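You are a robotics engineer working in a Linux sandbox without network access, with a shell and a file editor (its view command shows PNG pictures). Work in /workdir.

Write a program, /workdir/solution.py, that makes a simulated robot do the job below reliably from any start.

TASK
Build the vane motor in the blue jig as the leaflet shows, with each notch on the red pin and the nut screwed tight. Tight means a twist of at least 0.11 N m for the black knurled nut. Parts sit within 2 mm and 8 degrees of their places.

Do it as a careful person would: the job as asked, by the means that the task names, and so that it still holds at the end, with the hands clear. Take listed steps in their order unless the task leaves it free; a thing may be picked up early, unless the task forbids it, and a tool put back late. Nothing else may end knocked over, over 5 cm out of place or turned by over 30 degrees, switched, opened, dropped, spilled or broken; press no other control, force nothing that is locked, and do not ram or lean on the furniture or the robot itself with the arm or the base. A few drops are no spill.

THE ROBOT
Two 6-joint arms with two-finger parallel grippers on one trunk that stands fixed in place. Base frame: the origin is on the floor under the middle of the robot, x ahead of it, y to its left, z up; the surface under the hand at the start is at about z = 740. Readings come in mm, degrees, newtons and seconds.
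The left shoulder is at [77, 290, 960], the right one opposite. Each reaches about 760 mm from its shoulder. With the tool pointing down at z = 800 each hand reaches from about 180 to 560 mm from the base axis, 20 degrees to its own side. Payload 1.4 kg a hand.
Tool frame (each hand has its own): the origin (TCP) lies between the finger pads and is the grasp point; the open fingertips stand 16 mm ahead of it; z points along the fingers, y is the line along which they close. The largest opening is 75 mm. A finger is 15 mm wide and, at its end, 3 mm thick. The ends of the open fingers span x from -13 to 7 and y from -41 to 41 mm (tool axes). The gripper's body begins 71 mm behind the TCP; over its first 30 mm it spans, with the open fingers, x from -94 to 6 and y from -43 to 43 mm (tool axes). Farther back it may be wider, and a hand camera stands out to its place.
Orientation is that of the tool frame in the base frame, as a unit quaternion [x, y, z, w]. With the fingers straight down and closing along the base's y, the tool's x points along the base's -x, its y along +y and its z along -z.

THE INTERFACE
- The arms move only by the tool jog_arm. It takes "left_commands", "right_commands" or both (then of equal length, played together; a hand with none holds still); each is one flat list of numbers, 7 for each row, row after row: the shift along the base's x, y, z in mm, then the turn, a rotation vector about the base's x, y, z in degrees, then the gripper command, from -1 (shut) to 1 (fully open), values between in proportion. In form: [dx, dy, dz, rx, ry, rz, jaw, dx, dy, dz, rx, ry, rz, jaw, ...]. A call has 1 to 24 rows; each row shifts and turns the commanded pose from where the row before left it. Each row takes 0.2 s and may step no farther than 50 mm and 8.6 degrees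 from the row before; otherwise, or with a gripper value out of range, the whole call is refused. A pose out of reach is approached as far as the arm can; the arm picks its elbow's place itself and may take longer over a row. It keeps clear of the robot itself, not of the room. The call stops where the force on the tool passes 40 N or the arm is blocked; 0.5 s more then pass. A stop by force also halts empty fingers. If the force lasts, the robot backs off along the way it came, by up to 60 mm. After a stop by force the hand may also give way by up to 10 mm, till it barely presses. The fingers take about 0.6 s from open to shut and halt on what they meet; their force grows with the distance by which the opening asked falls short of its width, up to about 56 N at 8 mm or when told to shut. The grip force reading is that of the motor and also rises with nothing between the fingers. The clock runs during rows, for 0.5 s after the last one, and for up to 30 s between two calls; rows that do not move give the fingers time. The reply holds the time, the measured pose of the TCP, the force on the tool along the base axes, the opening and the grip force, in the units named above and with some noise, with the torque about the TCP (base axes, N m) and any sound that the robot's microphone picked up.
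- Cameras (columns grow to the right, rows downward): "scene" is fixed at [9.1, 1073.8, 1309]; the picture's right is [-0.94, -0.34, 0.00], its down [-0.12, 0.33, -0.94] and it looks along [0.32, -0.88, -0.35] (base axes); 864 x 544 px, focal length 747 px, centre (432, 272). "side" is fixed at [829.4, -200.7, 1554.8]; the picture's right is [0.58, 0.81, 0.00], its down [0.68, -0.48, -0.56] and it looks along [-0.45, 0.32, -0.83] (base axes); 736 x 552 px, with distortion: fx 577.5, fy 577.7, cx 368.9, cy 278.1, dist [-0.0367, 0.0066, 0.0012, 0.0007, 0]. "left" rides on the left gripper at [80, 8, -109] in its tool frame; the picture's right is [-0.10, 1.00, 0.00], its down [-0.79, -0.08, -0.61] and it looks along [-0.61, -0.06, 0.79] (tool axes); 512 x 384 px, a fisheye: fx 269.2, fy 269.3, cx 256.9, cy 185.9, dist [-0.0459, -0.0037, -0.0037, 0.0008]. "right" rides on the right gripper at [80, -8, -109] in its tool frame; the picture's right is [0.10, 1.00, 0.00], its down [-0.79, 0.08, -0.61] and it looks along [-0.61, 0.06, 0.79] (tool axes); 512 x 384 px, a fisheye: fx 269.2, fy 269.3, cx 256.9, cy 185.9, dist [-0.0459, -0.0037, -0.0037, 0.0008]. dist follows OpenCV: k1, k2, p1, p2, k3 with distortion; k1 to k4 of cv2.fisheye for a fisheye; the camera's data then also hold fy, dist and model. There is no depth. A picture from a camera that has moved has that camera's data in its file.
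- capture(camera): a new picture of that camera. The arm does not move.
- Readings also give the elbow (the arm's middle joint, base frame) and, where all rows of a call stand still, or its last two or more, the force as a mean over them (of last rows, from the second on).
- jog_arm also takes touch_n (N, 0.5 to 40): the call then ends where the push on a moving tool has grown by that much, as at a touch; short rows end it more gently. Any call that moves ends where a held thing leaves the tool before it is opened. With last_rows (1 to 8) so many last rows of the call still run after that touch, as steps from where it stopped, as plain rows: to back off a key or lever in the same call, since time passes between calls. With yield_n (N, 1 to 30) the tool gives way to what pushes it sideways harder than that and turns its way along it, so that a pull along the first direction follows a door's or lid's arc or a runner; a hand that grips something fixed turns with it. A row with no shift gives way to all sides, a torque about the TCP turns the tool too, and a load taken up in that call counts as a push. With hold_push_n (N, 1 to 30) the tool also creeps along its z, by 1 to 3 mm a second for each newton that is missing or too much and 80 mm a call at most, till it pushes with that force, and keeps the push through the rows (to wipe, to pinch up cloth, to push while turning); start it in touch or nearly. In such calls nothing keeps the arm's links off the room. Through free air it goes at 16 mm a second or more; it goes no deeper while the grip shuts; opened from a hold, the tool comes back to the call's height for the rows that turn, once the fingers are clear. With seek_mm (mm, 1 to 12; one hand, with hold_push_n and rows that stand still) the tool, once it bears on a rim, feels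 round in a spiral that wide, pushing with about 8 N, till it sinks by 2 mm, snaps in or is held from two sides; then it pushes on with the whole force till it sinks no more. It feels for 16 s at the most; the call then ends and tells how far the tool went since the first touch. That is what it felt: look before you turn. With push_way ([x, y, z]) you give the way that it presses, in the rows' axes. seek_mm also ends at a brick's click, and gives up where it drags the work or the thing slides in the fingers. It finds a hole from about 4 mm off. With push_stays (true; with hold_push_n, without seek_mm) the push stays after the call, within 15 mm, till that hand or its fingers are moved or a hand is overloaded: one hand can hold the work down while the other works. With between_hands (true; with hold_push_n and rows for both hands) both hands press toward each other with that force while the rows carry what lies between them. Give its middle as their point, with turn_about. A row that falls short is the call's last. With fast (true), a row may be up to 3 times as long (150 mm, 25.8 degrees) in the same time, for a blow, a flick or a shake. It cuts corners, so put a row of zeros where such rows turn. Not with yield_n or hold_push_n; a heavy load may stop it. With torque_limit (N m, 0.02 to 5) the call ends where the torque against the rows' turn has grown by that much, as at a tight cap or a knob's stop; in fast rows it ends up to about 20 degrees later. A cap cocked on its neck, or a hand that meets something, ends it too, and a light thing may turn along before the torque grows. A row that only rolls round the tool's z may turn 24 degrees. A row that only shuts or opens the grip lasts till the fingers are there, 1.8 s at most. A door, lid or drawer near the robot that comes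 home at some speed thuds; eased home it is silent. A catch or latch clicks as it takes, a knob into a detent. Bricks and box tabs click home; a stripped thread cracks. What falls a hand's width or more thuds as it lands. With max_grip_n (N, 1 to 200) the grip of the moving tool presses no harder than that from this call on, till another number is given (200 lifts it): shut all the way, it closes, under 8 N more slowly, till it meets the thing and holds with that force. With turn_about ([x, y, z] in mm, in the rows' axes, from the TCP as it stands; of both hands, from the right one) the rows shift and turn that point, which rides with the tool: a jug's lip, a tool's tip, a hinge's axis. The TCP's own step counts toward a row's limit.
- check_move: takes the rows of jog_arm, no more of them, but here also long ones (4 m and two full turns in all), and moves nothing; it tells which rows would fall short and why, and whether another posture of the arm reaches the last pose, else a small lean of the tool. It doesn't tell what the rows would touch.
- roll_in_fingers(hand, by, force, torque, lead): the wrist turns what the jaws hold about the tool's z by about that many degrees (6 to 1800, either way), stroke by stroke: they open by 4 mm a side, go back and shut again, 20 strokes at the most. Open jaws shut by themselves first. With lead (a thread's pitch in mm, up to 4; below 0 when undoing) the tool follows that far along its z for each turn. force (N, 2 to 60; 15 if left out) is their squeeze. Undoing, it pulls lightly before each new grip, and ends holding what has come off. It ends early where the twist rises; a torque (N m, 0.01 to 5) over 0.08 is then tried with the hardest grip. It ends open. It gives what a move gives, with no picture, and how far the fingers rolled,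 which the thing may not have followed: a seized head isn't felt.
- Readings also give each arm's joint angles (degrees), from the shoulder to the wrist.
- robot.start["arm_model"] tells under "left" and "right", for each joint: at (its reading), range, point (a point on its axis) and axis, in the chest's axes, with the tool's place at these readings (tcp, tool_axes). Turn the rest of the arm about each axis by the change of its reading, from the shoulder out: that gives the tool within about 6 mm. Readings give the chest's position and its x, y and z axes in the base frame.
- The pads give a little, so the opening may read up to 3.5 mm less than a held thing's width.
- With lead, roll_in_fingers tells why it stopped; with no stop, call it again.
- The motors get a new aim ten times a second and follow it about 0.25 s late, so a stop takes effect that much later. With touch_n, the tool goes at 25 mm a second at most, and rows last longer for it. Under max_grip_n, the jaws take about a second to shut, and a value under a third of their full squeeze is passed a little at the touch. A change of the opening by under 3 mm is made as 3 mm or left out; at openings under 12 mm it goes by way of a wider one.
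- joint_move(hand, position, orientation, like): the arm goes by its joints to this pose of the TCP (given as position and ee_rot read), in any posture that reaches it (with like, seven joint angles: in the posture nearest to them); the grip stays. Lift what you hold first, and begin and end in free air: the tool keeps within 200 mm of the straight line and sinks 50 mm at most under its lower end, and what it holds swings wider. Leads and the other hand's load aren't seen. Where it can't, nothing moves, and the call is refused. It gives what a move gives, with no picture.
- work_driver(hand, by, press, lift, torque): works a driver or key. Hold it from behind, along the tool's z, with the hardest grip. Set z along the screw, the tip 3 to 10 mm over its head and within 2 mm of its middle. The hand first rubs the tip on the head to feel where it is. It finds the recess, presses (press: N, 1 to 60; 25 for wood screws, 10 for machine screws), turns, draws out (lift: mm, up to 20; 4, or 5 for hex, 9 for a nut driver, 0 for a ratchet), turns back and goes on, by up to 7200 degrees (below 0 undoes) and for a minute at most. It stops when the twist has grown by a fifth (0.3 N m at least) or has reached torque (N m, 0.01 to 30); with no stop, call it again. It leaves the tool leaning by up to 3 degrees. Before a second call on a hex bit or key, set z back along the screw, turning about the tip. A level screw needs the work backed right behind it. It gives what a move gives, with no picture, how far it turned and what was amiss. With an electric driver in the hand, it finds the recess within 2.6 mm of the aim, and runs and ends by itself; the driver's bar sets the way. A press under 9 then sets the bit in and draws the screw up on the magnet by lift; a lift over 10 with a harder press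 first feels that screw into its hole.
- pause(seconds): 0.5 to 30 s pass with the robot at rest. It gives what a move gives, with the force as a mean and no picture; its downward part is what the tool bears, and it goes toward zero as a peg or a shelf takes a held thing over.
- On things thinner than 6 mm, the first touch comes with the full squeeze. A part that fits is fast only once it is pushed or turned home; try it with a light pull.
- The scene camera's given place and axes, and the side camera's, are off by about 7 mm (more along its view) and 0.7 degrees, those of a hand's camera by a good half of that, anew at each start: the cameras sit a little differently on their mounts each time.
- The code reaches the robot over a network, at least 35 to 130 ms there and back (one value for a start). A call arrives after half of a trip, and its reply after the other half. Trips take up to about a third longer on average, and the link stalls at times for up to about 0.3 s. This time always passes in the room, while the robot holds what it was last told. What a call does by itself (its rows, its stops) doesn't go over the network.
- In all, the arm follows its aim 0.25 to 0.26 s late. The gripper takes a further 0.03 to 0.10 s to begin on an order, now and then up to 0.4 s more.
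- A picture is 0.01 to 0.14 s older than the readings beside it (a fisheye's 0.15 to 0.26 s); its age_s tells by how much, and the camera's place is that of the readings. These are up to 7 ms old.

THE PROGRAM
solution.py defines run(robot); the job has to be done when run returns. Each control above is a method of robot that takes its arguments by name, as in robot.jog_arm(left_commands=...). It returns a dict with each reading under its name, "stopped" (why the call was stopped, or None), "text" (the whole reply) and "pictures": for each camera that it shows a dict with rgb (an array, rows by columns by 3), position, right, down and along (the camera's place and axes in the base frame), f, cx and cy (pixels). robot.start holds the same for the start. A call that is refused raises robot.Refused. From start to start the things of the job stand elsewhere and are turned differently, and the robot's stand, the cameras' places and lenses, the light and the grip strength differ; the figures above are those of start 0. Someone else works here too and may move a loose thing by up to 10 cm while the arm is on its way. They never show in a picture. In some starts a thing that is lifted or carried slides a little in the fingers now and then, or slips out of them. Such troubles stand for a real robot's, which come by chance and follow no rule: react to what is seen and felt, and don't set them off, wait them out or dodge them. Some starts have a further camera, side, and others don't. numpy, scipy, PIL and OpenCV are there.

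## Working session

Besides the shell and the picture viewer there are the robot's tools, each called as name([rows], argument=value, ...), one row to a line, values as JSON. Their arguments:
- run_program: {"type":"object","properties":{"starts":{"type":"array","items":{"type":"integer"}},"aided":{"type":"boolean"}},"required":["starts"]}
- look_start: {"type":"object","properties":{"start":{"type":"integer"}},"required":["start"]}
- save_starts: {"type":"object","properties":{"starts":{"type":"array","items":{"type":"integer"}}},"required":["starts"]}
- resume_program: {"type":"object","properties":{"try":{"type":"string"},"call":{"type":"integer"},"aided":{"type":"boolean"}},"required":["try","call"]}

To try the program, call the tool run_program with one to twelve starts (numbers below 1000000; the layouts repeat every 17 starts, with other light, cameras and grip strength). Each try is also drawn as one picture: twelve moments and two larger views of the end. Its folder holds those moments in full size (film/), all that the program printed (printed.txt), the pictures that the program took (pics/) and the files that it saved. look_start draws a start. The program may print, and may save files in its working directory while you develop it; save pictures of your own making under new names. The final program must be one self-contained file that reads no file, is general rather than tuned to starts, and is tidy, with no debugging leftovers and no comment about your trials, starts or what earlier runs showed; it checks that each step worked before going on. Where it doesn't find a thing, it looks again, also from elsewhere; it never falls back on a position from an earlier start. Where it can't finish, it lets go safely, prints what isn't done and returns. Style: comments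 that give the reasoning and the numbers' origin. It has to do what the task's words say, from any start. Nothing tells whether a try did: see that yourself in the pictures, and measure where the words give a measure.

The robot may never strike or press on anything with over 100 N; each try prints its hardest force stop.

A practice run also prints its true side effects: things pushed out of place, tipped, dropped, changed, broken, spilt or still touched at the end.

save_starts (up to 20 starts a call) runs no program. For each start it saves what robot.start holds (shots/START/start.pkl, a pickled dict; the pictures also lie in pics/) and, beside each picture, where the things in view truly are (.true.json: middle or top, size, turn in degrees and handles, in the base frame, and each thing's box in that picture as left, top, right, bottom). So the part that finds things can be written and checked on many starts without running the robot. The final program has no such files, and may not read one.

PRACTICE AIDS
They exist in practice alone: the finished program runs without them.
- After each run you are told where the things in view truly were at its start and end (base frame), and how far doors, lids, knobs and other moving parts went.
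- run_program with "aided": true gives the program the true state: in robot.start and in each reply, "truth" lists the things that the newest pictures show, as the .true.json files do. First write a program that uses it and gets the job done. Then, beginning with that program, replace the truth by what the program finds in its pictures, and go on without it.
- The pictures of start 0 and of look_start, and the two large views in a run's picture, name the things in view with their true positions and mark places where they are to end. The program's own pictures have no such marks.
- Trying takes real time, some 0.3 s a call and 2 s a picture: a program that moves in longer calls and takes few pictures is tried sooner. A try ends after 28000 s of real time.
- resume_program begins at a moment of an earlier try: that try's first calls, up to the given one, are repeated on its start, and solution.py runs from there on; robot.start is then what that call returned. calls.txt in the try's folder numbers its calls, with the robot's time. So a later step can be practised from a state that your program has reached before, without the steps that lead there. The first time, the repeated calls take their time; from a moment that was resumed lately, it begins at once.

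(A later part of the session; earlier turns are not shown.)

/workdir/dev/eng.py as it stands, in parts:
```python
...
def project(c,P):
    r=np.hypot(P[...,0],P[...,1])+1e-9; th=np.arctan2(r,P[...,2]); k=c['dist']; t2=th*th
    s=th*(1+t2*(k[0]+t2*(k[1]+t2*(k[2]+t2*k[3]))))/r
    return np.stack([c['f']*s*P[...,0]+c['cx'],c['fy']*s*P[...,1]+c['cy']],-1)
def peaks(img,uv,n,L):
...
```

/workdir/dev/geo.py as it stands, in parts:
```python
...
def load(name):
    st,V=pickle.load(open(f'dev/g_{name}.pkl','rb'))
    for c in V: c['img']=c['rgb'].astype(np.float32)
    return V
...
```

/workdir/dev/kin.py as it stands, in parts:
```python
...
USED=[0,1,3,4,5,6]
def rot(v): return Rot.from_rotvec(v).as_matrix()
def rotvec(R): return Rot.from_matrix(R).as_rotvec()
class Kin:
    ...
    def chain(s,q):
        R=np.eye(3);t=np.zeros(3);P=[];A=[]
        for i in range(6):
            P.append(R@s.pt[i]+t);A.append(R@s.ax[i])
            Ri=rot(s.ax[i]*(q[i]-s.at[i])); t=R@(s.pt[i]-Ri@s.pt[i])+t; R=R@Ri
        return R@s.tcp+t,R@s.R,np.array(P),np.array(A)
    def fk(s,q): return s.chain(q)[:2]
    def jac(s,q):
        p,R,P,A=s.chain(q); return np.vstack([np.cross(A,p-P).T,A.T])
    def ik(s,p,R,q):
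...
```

```bash
cd /workdir && cat > dev/t9.py <<'E'
import pickle,sys; sys.path.insert(0,'dev')
from kin import *
np.set_printoptions(linewidth=250,suppress=True,precision=1)
for run in ('runs/004_start0','runs/004_start5'):
  st,L=pickle.load(open(run+'/log.pkl','rb')); K=Kin(st,'left')
  L=[l for l in L if l[0]!='cap']
  for j in range(6):
    E=[l for l in L if isinstance(l[0],tuple) and l[0][1]==j]
    qm=[];qc=[]
    for t,q,p,R,r in E:
        q2,e=K.ik(np.array(r['left_position']),Rot.from_quat(r['left_ee_rot']).as_matrix(),q)
        qm.append(r['left_joint angles'][USED[j]]); qc.append(np.degrees(q[j]))
    qm=np.array(qm);qc=np.array(qc); print(j,'cmd',qc-qc[0]); print('  got',qm-qc[0])
print(Kin(st,'left').jac(E[0][1])[:3]*np.pi/180)
E
python3 dev/t9.py
```

```text
0 cmd [ 0.   0.1  0.3  0.4  0.6  0.7  0.9  1.1  1.2  1.3  1.2  1.   0.9  0.7  0.6  0.4  0.3  0.1 -0.  -0.2 -0.3 -0.5 -0.6 -0.8 -0.9 -1.1 -0.9 -0.8 -0.6 -0.5 -0.3 -0.1]
  got [ 0.2  0.3  0.3  0.4  0.5  0.7  0.8  0.8  1.   1.3  1.3  1.2  1.   1.   1.   0.8  0.6  0.5  0.4  0.1  0.1 -0.2 -0.3 -0.4 -0.6 -0.8 -0.8 -0.8 -0.6 -0.6 -0.5 -0.5]
1 cmd [ 0.   0.1  0.3  0.5  0.6  0.7  0.9  1.1  1.2  1.4  1.2  1.1  0.9  0.8  0.6  0.5  0.3  0.2  0.  -0.1 -0.3 -0.4 -0.6 -0.7 -0.9 -1.  -0.9 -0.7 -0.6 -0.5 -0.3 -0.1]
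  got [-0.7 -0.6 -0.5 -0.5 -0.5 -0.5 -0.1 -0.1 -0.1  0.6  0.6  0.6  0.6  0.6  0.6  0.6  0.6  0.6  0.5  0.5  0.5  0.5  0.2  0.2  0.2  0.1  0.1  0.1  0.2  0.2  0.1  0.2]
2 cmd [ 0.   0.1  0.3  0.4  0.6  0.7  0.9  1.   1.2  1.3  1.2  1.1  0.9  0.8  0.6  0.5  0.3  0.2  0.  -0.1 -0.3 -0.4 -0.6 -0.7 -0.9 -1.  -0.9 -0.7 -0.6 -0.4 -0.3 -0.1]
  got [ 0.1  0.1  0.3  0.5  0.9  1.4  1.4  1.4  1.4  1.4  1.4  1.3  1.3  1.2  0.9  0.9  0.5  0.4  0.4  0.4 -0.2 -0.5 -0.5 -0.5 -0.5 -0.5 -0.5 -0.5 -0.5 -0.5 -0.4  0.1]
3 cmd [ 0.   0.3  0.5  0.8  1.   1.3  1.5  1.8  2.   2.3  2.   1.8  1.5  1.3  1.   0.8  0.5  0.3  0.  -0.2 -0.5 -0.7 -1.  -1.2 -1.5 -1.7 -1.5 -1.3 -1.  -0.8 -0.5 -0.3]
  got [-0.4 -0.3 -0.3 -0.  -0.   0.9  0.8  1.   1.1  2.   1.9  1.7  1.5  1.6  0.8  0.9  0.7  0.5  0.2  0.2 -0.2 -0.5 -0.4 -0.5 -1.3 -1.7 -1.7 -1.7 -1.2 -1.2 -0.8 -0.9]
4 cmd [ 0.   0.3  0.5  0.8  1.   1.3  1.5  1.8  2.   2.3  2.   1.8  1.5  1.3  1.   0.8  0.5  0.3  0.  -0.2 -0.5 -0.7 -1.  -1.2 -1.5 -1.7 -1.5 -1.3 -1.  -0.8 -0.5 -0.3]
  got [-0.2 -0.1  0.2  0.2  0.8  0.9  0.9  1.2  1.5  1.8  1.7  1.7  1.5  1.5  1.4  1.1  1.1  0.3  0.4  0.4 -0.4 -0.3 -0.4 -1.1 -1.  -1.  -1.  -1.  -0.8 -0.8 -0.8 -0.8]
5 cmd [ 0.   0.2  0.5  0.7  1.   1.2  1.5  1.7  2.   2.2  2.   1.8  1.5  1.3  1.   0.8  0.5  0.3  0.  -0.2 -0.5 -0.7 -1.  -1.2 -1.5 -1.7 -1.5 -1.2 -1.  -0.7 -0.5 -0.2]
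  got [-0.2  0.   0.   0.3  0.5  0.7  1.   1.3  1.5  1.7  1.9  1.9  1.7  1.8  1.3  1.2  1.   0.6  0.5  0.3 -0.2 -0.2 -0.2 -0.8 -1.  -1.2 -1.2 -1.1 -1.1 -0.9 -0.9 -0.7]
0 cmd [ 0.   0.1  0.3  0.5  0.6  0.8  0.9  1.1  1.2  1.4  1.2  1.   0.9  0.7  0.6  0.4  0.3  0.1 -0.  -0.2 -0.3 -0.5 -0.6 -0.8 -0.9 -1.1 -0.9 -0.8 -0.6 -0.4 -0.3 -0.2]
  got [ 0.   0.1  0.3  0.4  0.4  0.6  0.7  0.8  0.9  1.   1.   1.   0.8  0.7  0.7  0.6  0.5  0.3  0.2  0.1  0.  -0.1 -0.4 -0.6 -0.8 -0.8 -0.8 -0.8 -0.7 -0.5 -0.6 -0.5]
1 cmd [ 0.   0.2  0.3  0.4  0.6  0.8  0.9  1.1  1.2  1.3  1.2  1.1  0.9  0.8  0.6  0.5  0.3  0.2  0.  -0.1 -0.3 -0.4 -0.6 -0.7 -0.9 -1.  -0.9 -0.7 -0.6 -0.4 -0.3 -0.1]
  got [-0.5 -0.5 -0.4 -0.4 -0.3  0.2  0.2  0.3  0.3  0.6  0.7  0.7  0.7  0.7  0.7  0.7  0.7  0.7  0.7  0.7  0.6  0.6  0.6  0.6 -0.3 -0.3 -0.3 -0.4 -0.4 -0.4 -0.4 -0.4]
2 cmd [ 0.   0.1  0.3  0.4  0.6  0.7  0.9  1.   1.2  1.3  1.2  1.1  0.9  0.8  0.6  0.5  0.3  0.2  0.  -0.1 -0.3 -0.4 -0.6 -0.7 -0.9 -1.  -0.9 -0.7 -0.6 -0.4 -0.3 -0.1]
  got [ 0.2  0.3  0.4  0.4  0.5  0.9  0.9  0.9  0.9  1.3  1.3  1.3  1.2  1.2  1.1  0.4  0.3  0.3  0.3  0.3  0.3  0.   0.  -0.4 -0.4 -0.4 -0.4 -0.4 -0.4 -0.4 -0.2 -0.1]
3 cmd [ 0.   0.3  0.5  0.8  1.   1.3  1.5  1.8  2.   2.3  2.   1.8  1.5  1.3  1.   0.8  0.5  0.3  0.  -0.2 -0.5 -0.7 -1.  -1.2 -1.5 -1.7 -1.5 -1.3 -1.  -0.8 -0.5 -0.3]
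  got [-0.2  0.3  0.2  0.4  0.5  0.6  0.9  1.2  1.5  1.7  1.9  1.9  1.6  1.4  0.9  0.9  0.8  0.3  0.4 -0.  -0.  -0.3 -0.6 -0.9 -1.  -1.3 -1.4 -1.4 -0.9 -0.9 -0.6 -0.6]
4 cmd [ 0.   0.3  0.5  0.8  1.   1.3  1.5  1.8  2.   2.3  2.   1.8  1.5  1.3  1.   0.8  0.5  0.3  0.  -0.2 -0.5 -0.7 -1.  -1.2 -1.5 -1.7 -1.5 -1.3 -1.  -0.8 -0.5 -0.3]
  got [-0.2 -0.1  0.3  0.3  0.3  1.   1.   1.6  1.6  1.6  1.6  1.6  1.5  1.4  1.5  1.1  1.1  0.8  0.6  0.3  0.1 -0.2 -0.4 -0.6 -0.9 -1.2 -1.2 -1.1 -1.  -1.  -0.9 -0.7]
5 cmd [ 0.   0.2  0.5  0.7  1.   1.2  1.5  1.7  2.   2.2  2.   1.8  1.5  1.3  1.   0.8  0.5  0.3  0.  -0.2 -0.5 -0.7 -1.  -1.2 -1.5 -1.7 -1.5 -1.2 -1.  -0.7 -0.5 -0.2]
  got [-0.3 -0.1  0.   0.3  0.3  0.3  1.2  1.3  1.6  2.   2.   1.8  1.7  1.4  1.4  1.1  0.9  0.5  0.3  0.2  0.  -0.3 -1.  -1.  -1.  -1.4 -1.4 -1.4 -1.4 -1.2 -1.2 -1. ]
[[-2.4 -1.5 -4.7 -3.9  1.  -0.3]
 [-6.5  0.6  1.8  1.5  2.7 -0.7]
 [-0.  -6.6 -3.5  0.8 -0.  -0. ]]
```

```bash
cd /workdir && ls runs/005_start0/pics | tail -30 | tr '\n' ' '; python3 - <<'E'
import pickle,cv2,numpy as np
st,L=pickle.load(open('/workdir/runs/005_start0/log.pkl','rb'))
P=[];w=None
for t,q,p,R,r in L:
    if t=='cap':
        for c,v in r['pictures'].items(): P.append((c,v['rgb'],w))
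    else: w=r['left_grip_width']
print([(i,p[0],p[2]) for i,p in enumerate(P)][-16:])
ims=[cv2.resize(((P[i][1][110:384,70:470]/255.)**.5*255).astype(np.uint8),None,fx=1.8,fy=1.8,interpolation=cv2.INTER_CUBIC) for i in (-4,-6,-7,-9)]
cv2.imwrite('/workdir/pics/f.png',np.vstack([np.hstack(ims[:2]),np.hstack(ims[2:])])[...,::-1])
E
```

```text
152_right.json 152_right.png 159_right.json 159_right.png 160_left.json 160_left.png 164_right.json 164_right.png 165_left.json 165_left.png 168_right.json 168_right.png 171_left.json 171_left.png 173_left.json 173_left.png 175_left.json 175_left.png 177_left.json 177_left.png 179_left.json 179_left.png 181_left.json 181_left.png 186_left.json 186_left.png 189_left.json 189_left.png 192_left.json 192_left.png [(23, 'left', 75.0), (24, 'right', 75.0), (25, 'right', 75.0), (26, 'left', 75.0), (27, 'right', 0.0), (28, 'left', 0.0), (29, 'right', 0.0), (30, 'left', 4.1), (31, 'left', 15.0), (32, 'left', 26.0), (33, 'left', 37.0), (34, 'left', 56.0), (35, 'left', 75.0), (36, 'left', 75.0), (37, 'left', 75.0), (38, 'left', 75.0)]
```

View /workdir/pics/f.png

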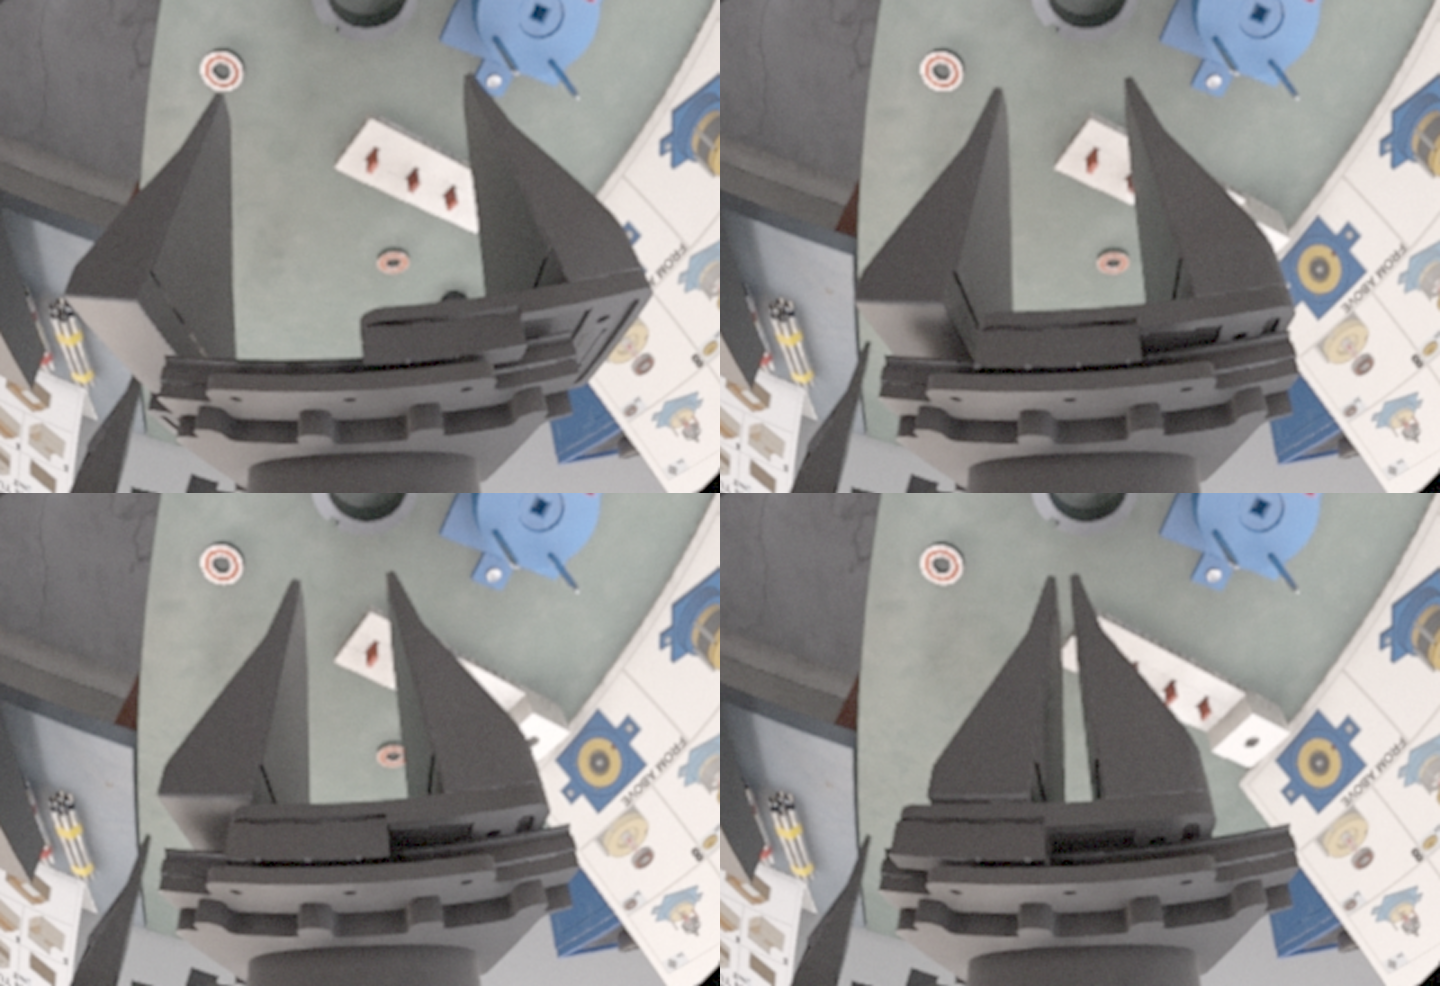

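```bash
cd /workdir && cat > dev/t10.py <<'E'
import pickle,sys; sys.path.insert(0,'dev')
from sfm import *
W=pickle.load(open('dev/geoW.pkl','rb'))
for name in ('s0','s5'):
    st=pickle.load(open(f'shots/{name[1:]}/start.pkl','rb')); K=Kin(st,'left')
    V=[c for c in W[name][0] if c['n']>45]
    Rc=Rot.from_matrix([c['Rt'].T@c['R'] for c in V]).mean().as_matrix(); tc=np.mean([c['Rt'].T@(c['t']-c['p']) for c in V],0)
    for c in V:
        Rt=c['R']@Rc.T; c['q'],e=K.ik(c['t']-Rt@tc,Rt,c['q'])
        p,R,P,A=K.chain(c['q'])
        ms=[(1.5,(P[1]+P[2])/2,1),(1.0,(P[2]+P[3])/2,2),(0.45,P[4],3),(0.4,P[5],4),(0.8,P[5]+R@[5,0,45],5)]
        c['tau']=np.array([sum(m*np.cross(x-P[j],[0,0,-9.81e-3])@A[j] for m,x,l in ms if l>=j) for j in range(6)])
    tau=np.array([c['tau'] for c in V]); Q=np.array([c['q'] for c in V]); lag=np.degrees(np.array([c['qc'] for c in V])-Q)
    dq=np.r_[np.zeros((1,6)),np.diff(Q,axis=0)]
    print(len(V),'tau mean',tau.mean(0),'sd',tau.std(0))
    def res(x,use,full=False):
        out=[];jr=[]
        for c,lg in zip(V,np.degrees(dq)):
            d=x[13:19]+use[0]*x[19:25]*c['tau']+use[1]*x[25:31]*np.tanh(lg/0.5)+use[2]*x[31:37]*(c['q']-Q.mean(0))+use[3]*x[37:43]*np.tanh(c['tau']/0.05)
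            q=c['q']+np.radians(d); p,R=K.fk(q)
            t=p+R@(tc+x[7:10]); Rm=R@Rc@rot(np.radians(x[10:13]))
            ts=c['tg']+x[3:6]*use[4]; Rs=c['Rg']
            w=rotvec(Rs@Rm.T); e=ts-t+np.cross(w,p-t); out.append(np.r_[e,np.degrees(w)*3])
            if full: jr.append(np.degrees(np.linalg.solve(K.jac(q),np.r_[e,w])))
        if full: return np.array(out),np.array(jr)
        return np.r_[np.ravel(out),x[7:10]/10,x[10:13]/1,x[13:]/10]
    for use in ((0,0,0,0,0),(1,0,0,0,0),(1,1,0,0,0),(1,1,0,1,0),(1,1,1,1,1)):
        s=least_squares(res,np.zeros(43),args=(use,),loss='soft_l1'); x=s.x; o,jr=res(x,use,True)
        print(name,use,'rms',np.median(np.abs(o),0)*1.48/[1,1,1,3,3,3],'joint res',np.median(np.abs(jr),0)*1.48,x[3:6])
        print('   eye',x[7:13],'off',x[13:19],'\n   comp',x[19:25],'play',x[25:31],'gain',x[31:37],'gplay',x[37:43])
E
time python3 dev/t10.py; python3 - <<'E'
import pickle,sys; sys.path.insert(0,'/workdir/dev')
from kin import *
np.set_printoptions(linewidth=200,suppress=True,precision=2)
st=pickle.load(open('/workdir/shots/0/start.pkl','rb'))
for h in ('left','right'):
    K=Kin(st,h); print(np.degrees(K.at),'\n',np.degrees(K.range).T); print(K.pt,K.ax,K.tcp)
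print(st.keys())
E
```

```text
64 tau mean [ 0.   10.21  5.32  0.29  0.02 -0.  ] sd [0.   1.97 0.39 0.37 0.1  0.  ]
s0 (0, 0, 0, 0, 0) rms [1.6  3.83 1.27 0.28 0.26 0.23] joint res [0.46 0.23 0.73 0.51 0.28 0.35] [-8.4  17.77 -0.2 ]
   eye [ 0.99 -1.9  -5.49  0.39 -0.07 -0.07] off [-1.    1.93 -2.05  2.44 -0.13  1.34] 
   comp [0. 0. 0. 0. 0. 0.] play [0. 0. 0. 0. 0. 0.] gain [0. 0. 0. 0. 0. 0.] gplay [0. 0. 0. 0. 0. 0.]
s0 (1, 0, 0, 0, 0) rms [1.14 3.71 1.19 0.3  0.21 0.24] joint res [0.45 0.35 0.78 0.45 0.28 0.37] [-0.69 -4.35 -0.65]
   eye [ 1.33 -1.74 -5.23  0.34 -0.07 -0.09] off [-0.99  2.87 -2.37  2.52 -0.13  1.34] 
   comp [ 0.   -0.08  0.02  0.29 -0.73  4.44] play [0. 0. 0. 0. 0. 0.] gain [0. 0. 0. 0. 0. 0.] gplay [0. 0. 0. 0. 0. 0.]
s0 (1, 1, 0, 0, 0) rms [1.09 2.8  1.22 0.31 0.19 0.15] joint res [0.3  0.38 0.74 0.49 0.27 0.33] [4.1  3.04 0.17]
   eye [ 1.41 -1.89 -5.19  0.36 -0.08 -0.09] off [-0.93  2.96 -2.84  2.57 -0.14  1.38] 
   comp [ 0.   -0.09  0.1   0.17  0.09 -1.02] play [-0.23  0.05  0.08 -0.    0.07 -0.01] gain [0. 0. 0. 0. 0. 0.] gplay [0. 0. 0. 0. 0. 0.]
s0 (1, 1, 0, 1, 0) rms [1.18 2.67 1.17 0.24 0.19 0.15] joint res [0.29 0.39 0.73 0.49 0.28 0.33] [-8.31  3.78  1.77]
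   eye [ 1.54 -1.87 -5.49  0.43 -0.08 -0.08] off [-0.94  1.5  -1.4   2.46 -0.15  1.38] 
   comp [ 0.   -0.09  0.09  0.1  -2.2  -0.01] play [-0.23  0.06  0.08  0.01  0.11 -0.02] gain [ 0.  0.  0. -0. -0. -0.] gplay [-0.    1.5  -1.39  0.08  0.38 -0.22]
s0 (1, 1, 1, 1, 1) rms [0.54 0.56 0.88 0.18 0.2  0.14] joint res [0.12 0.2  0.25 0.29 0.25 0.16] [-9.1  -2.48 -4.89]
   eye [ 1.33 -2.01 -1.66  0.17  0.02 -0.05] off [-0.24  0.79 -0.5   1.34 -0.19  2.04] 
   comp [ 0.   -0.1   0.29  0.03 -3.92  0.03] play [-0.12 -0.02 -0.01 -0.03 -0.01 -0.05] gain [-0.38  0.64 -0.11 -0.14 -2.47  0.08] gplay [-0.    0.79 -0.5   0.07  0.14  0.53]
40 tau mean [ 0.    8.9   5.22  0.17  0.01 -0.  ] sd [0.   1.91 0.29 0.21 0.09 0.  ]
s5 (0, 0, 0, 0, 0) rms [1.59 3.21 1.24 0.39 0.27 0.24] joint res [0.46 0.3  0.77 0.61 0.35 0.41] [-2.88 -6.65  0.71]
   eye [-0.67 -0.   -1.19 -0.17  0.21  0.21] off [-0.41  2.04 -2.94  3.39  0.54  1.53] 
   comp [0. 0. 0. 0. 0. 0.] play [0. 0. 0. 0. 0. 0.] gain [0. 0. 0. 0. 0. 0.] gplay [0. 0. 0. 0. 0. 0.]
s5 (1, 0, 0, 0, 0) rms [1.35 3.21 0.72 0.39 0.27 0.24] joint res [0.46 0.62 0.96 0.62 0.39 0.41] [-1.68 -3.88 -1.07]
   eye [-0.14 -0.07 -0.81 -0.19  0.21  0.14] off [-0.4   3.31 -3.15  3.43  0.57  1.5 ] 
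   comp [ 0.   -0.12 -0.02  0.87 -0.27 -0.19] play [0. 0. 0. 0. 0. 0.] gain [0. 0. 0. 0. 0. 0.] gplay [0. 0. 0. 0. 0. 0.]
s5 (1, 1, 0, 0, 0) rms [0.92 3.18 0.62 0.37 0.24 0.24] joint res [0.34 0.58 0.9  0.64 0.37 0.37] [ -2.22  13.06 -14.43]
   eye [ 0.19 -0.13 -0.86 -0.22  0.22  0.17] off [-0.34  3.4  -4.05  3.48  0.55  1.54] 
   comp [-0.   -0.13  0.15  0.73 -0.54 -8.57] play [-0.27  0.08  0.13  0.01 -0.12 -0.04] gain [0. 0. 0. 0. 0. 0.] gplay [0. 0. 0. 0. 0. 0.]
s5 (1, 1, 0, 1, 0) rms [0.94 3.29 0.65 0.37 0.25 0.17] joint res [0.33 0.58 0.87 0.61 0.37 0.35] [-0.45  1.27 -0.01]
   eye [ 0.15 -0.14 -1.22 -0.21  0.22  0.16] off [-0.34  1.72 -2.03  3.38  0.55  1.53] 
   comp [-0.   -0.13  0.16  0.47 -0.36 -0.07] play [-0.29  0.08  0.13  0.01 -0.13 -0.06] gain [ 0. -0. -0.  0.  0.  0.] gplay [-0.    1.72 -2.03  0.08 -0.03 -1.37]
s5 (1, 1, 1, 1, 1) rms [0.7  0.61 0.68 0.35 0.2  0.17] joint res [0.21 0.29 0.41 0.32 0.35 0.35] [-9.87 -1.07  0.97]
   eye [-0.16 -0.19 -2.42 -0.27  0.24  0.17] off [ 0.23 -0.11 -0.11  2.5   0.52  2.1 ] 
   comp [ 0.    0.06 -0.02  0.48  0.55 -0.05] play [-0.17 -0.    0.02 -0.02 -0.05 -0.05] gain [-0.34 -0.4   0.04 -0.08  0.62  0.06] gplay [ 0.   -0.11 -0.11  0.08  0.08 -0.9 ]
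[29.21 12.37 89.72 77.42 90.08 29.07] 
 [[-148.  -88.    2.  -88.    2. -118.]
 [ 173.  118.  175.   88.  178.  118.]]
[[  60.   300.   919.1]
 [  77.4  290.2  960. ]
 [ 126.8  262.6 1217.9]
 [ 346.9  139.6 1225.2]
 [ 381.9  120.  1151.6]
 [ 347.7  139.2 1115.9]] [[ 0.    0.   -1.  ]
 [ 0.49  0.87  0.  ]
 [ 0.49  0.87  0.  ]
 [ 0.49  0.87  0.  ]
 [ 0.87 -0.49  0.01]
 [-0.01  0.    1.  ]] [304.8 138.9 984.6]
[25.53  6.12 91.62 81.87 89.48 25.31] 
 [[-148.  -88.    2.  -88.    2. -118.]
 [ 173.  118.  175.   88.  178.  118.]]
[[  60.  -300.   919.1]
 [  78.  -291.4  960. ]
 [ 103.4 -279.2 1222.5]
 [ 329.8 -171.1 1248.9]
 [ 365.9 -153.9 1175.2]
 [ 330.3 -170.5 1139.7]] [[ 0.    0.    1.  ]
 [-0.43  0.9   0.  ]
 [-0.43  0.9   0.  ]
 [-0.43  0.9   0.  ]
 [-0.9  -0.43 -0.01]
 [ 0.    0.01 -1.  ]] [ 286.6 -169.2 1008.6]
dict_keys(['stopped', 'text', 'clock', 'left_position', 'left_ee_rot', 'left_ft_force', 'left_ft_torque', 'left_grip_width', 'left_finger_force', 'left_joint angles', 'left_elbow', 'right_position', 'right_ee_rot', 'right_ft_force', 'right_ft_torque', 'right_grip_width', 'right_finger_force', 'right_joint angles', 'right_elbow', 'chest position', 'chest axes', 'pictures', 'arm_model'])
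real	0m50.826s
user	0m59.558s
sys	0m0.739s
```

```bash
cd /workdir && cat > dev/t11.py <<'E'
import pickle,sys; sys.path.insert(0,'dev')
from eng import *
from scipy.optimize import least_squares
np.set_printoptions(linewidth=200,suppress=True,precision=2)
st,L=pickle.load(open('runs/005_start0/log.pkl','rb'))
P=[];w=None
for t,q,p,R,r in L:
    if t=='cap':
        for c,v in r['pictures'].items():
            if c=='left': P.append((v,w))
    else: w=r['left_grip_width']
P=P[-9:-3]+P[:20:4]
c=st['pictures']['left']; Rt=Rot.from_quat(st['left_ee_rot']).as_matrix()
Rc=Rt.T@np.array([c['right'],c['down'],c['along']]).T; tc=Rt.T@(np.array(c['position'])-st['left_position']); Rc=Rot.from_matrix(Rc).as_matrix()
print(tc,[w for v,w in P])
ZO=np.array([16,10,4,-2,-8,-14,-20,-26,-32,-38,-44.]); ZB=np.array([16,11,4,-8,-20,-35.])
x0=np.r_[1.3,-2,-3,0.3,0,-.06, np.interp(-ZO,[-16,0,44],[3,7,25]), [-5,-11,-17,-29,-40,-60],0,16,0]
def model(x,w):
    th=x[6:17]; bk=x[17:23]; out=[];T=[];ID=[]
    for s in(1,-1):
        z=np.arange(14.5,-43,-1.5); f=lambda z:np.c_[z*0+7,s*(w/2+np.interp(-z,-ZO,th)),z]; out.append(f(z)); T.append(f(z-.1)); ID+=[0]*len(z)
        z=np.arange(15,-34,-1.5); f=lambda z:np.c_[np.interp(-z,-ZB,bk),z*0+s*(w/2+x[23]),z]; out.append(f(z)); T.append(f(z-.1)); ID+=[1]*len(z)
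        u=np.array([1.2,1.5,1.8]); f=lambda u:np.c_[u*0+7,s*(w/2+u),u*0+16]; out.append(f(u)); T.append(f(u+.1)); ID+=[2]*3
    return np.concatenate(out),np.concatenate(T),np.array(ID)
def pr(x,X): return project(c,(X-tc-x[:3])@(Rc@rot(np.radians(x[3:6]))))
x=x0.copy()
for Ls in (8,6,4,3,2,2):
    M=[]
    for v,w in P:
        X,T,ID=model(x,w); uv=pr(x,X); tv=pr(x,T)-uv; n=tv[:,::-1]*[1,-1]; n/=np.linalg.norm(n,axis=1)[:,None]
        D,G,sg=peaks(v['rgb'].astype(np.float32),uv,n,Ls); sc=G*np.exp(-D**2/(Ls*.6)**2/2); j=sc.argmax(1); a=np.arange(len(j))
        M.append((uv+n*(D[a,j]+0.17*sg[a,j]*np.minimum(G[a,j]/40,1.5))[:,None],n,(G[a,j]>8)*np.where(ID==2,2,1)*((w>20)|(ID!=1)),w))
    f=lambda x:np.r_[np.concatenate([((pr(x,model(x,w)[0])-u)*n).sum(1)*g for u,n,g,w in M]),(x-x0)*np.r_[[.05]*3,[3]*3,[.05]*11,[.2]*6,30,1,1]]
    s=least_squares(f,x,loss='cauchy',f_scale=Ls*.15); x=s.x; print(Ls,np.median(np.abs(s.fun)),x[:6],x[6:17],x[17:24])
ims=[]
for v,w in (P[1],P[5]):
    im=cv2.resize(((v['rgb'][130:300,90:450]/255.)**.5*255).astype(np.uint8),None,fx=4,fy=4,interpolation=cv2.INTER_CUBIC)
    for u in pr(x,model(x,w)[0]): cv2.circle(im,tuple(np.round((u-[90,130]+.5)*4-.5).astype(int)),1,(255,0,0),-1)
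    ims.append(im)
cv2.imwrite('pics/f.png',np.vstack(ims)[...,::-1])
E
python3 dev/t11.py; python3 - <<'E'
import pickle,glob,json
for s in range(17):
    T={}
    for f in glob.glob(f'/workdir/shots/{s}/pics/*.true.json'):
        d=json.load(open(f)); d=d if isinstance(d,list) else d.get('things',d)
        for t in d: T[(t['name'],tuple(t.get('centre',t.get('middle',[0,0,0]))))]=t
    lf=[(k[1],t.get('yaw')) for k,t in T.items() if k[0]=='leaflet']
    far=max((k[1][0]+(t['size'][0]/2 if 'holder' not in k[0] else 96),k[0],k[1][1]) for k,t in T.items() if any(w in k[0] for w in('bearing','nut','plate','cylinder','rotor','nylon')))
    print(s,lf,far)
E
```

```text
[  79.63    7.21 -108.93] [4.1, 15.0, 26.0, 37.0, 56.0, 75.0, 75.0, 75.0, 75.0, 75.0, 75.0]
8 0.14764046731727676 [17.49 -3.79 12.36 -7.52  1.35  0.36] [ 2.01  4.2   5.89  7.88  9.98 13.26 17.02 21.02 24.3  27.75 32.71] [-10.8  -13.38 -18.   -23.1  -26.19 -28.63   0.66]
6 0.1756113202614764 [ 4.33 -2.25  2.24 -1.02  0.24 -0.13] [ 2.34  3.52  4.56  5.63  6.65  8.88 11.22 14.31 17.29 18.82 20.98] [ -9.93 -14.28 -20.04 -26.67 -32.9  -40.06   0.62]
4 0.1090887720120286 [ 2.66 -1.95 -0.75  0.14  0.04 -0.19] [ 2.71  3.76  4.84  5.94  6.84  8.74 11.25 13.63 16.55 18.97 21.34] [ -8.59 -13.01 -18.93 -26.63 -33.71 -42.92   0.69]
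3 0.08080279223279857 [ 2.14 -1.97 -1.61  0.48  0.02 -0.21] [ 2.79  3.82  4.87  5.93  6.88  8.57 11.12 13.59 16.09 18.55 21.02] [ -8.15 -12.38 -18.5  -26.41 -33.62 -43.33   0.69]
2 0.07669888935721061 [ 1.91 -1.99 -1.92  0.63  0.02 -0.22] [ 2.82  3.84  4.88  5.92  6.9   8.53 11.06 13.53 16.02 18.45 20.91] [ -8.27 -12.18 -18.44 -26.47 -33.74 -43.47   0.71]
2 0.07771268801921528 [ 1.86 -1.99 -1.98  0.66  0.02 -0.22] [ 2.83  3.85  4.89  5.92  6.9   8.52 11.05 13.51 16.01 18.43 20.89] [ -8.12 -12.22 -18.37 -26.44 -33.73 -43.46   0.71]
0 [] (618.0, 'nylon parts holder', -52.0)
1 [] (615.0, 'bronze end plate', 159.0)
2 [] (624.0, 'bronze end plate', 93.0)
3 [] (559.0, 'ball bearing', 40.0)
4 [((597.0, 3.0, 873.0), -91.0)] (467.0, 'bronze end plate', 221.0)
5 [((651.0, -18.0, 873.0), -89.0)] (529.0, 'nylon parts holder', -17.0)
6 [] (620.0, 'bronze end plate', 98.0)
7 [((700.0, 37.0, 873.0), -90.0)] (569.0, 'bronze end plate', 62.0)
8 [((694.0, 56.0, 873.0), -90.0)] (576.0, 'nylon parts holder', -35.0)
9 [((599.0, 42.0, 873.0), -89.0)] (466.0, 'nylon parts holder', -29.0)
10 [] (599.0, 'ball bearing', -80.0)
11 [] (553.0, 'ball bearing', 68.0)
12 [] (657.0, 'dark motor cylinder', 179.0)
13 [((692.0, 90.0, 873.0), -88.0)] (569.0, 'bronze end plate', 275.0)
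14 [] (611.0, 'ball bearing', 179.0)
15 [((701.0, -20.0, 873.0), -90.0)] (567.5, 'black knurled nut', -119.0)
16 [((635.0, 98.0, 873.0), -94.0)] (505.0, 'dark motor cylinder', 163.0)
```

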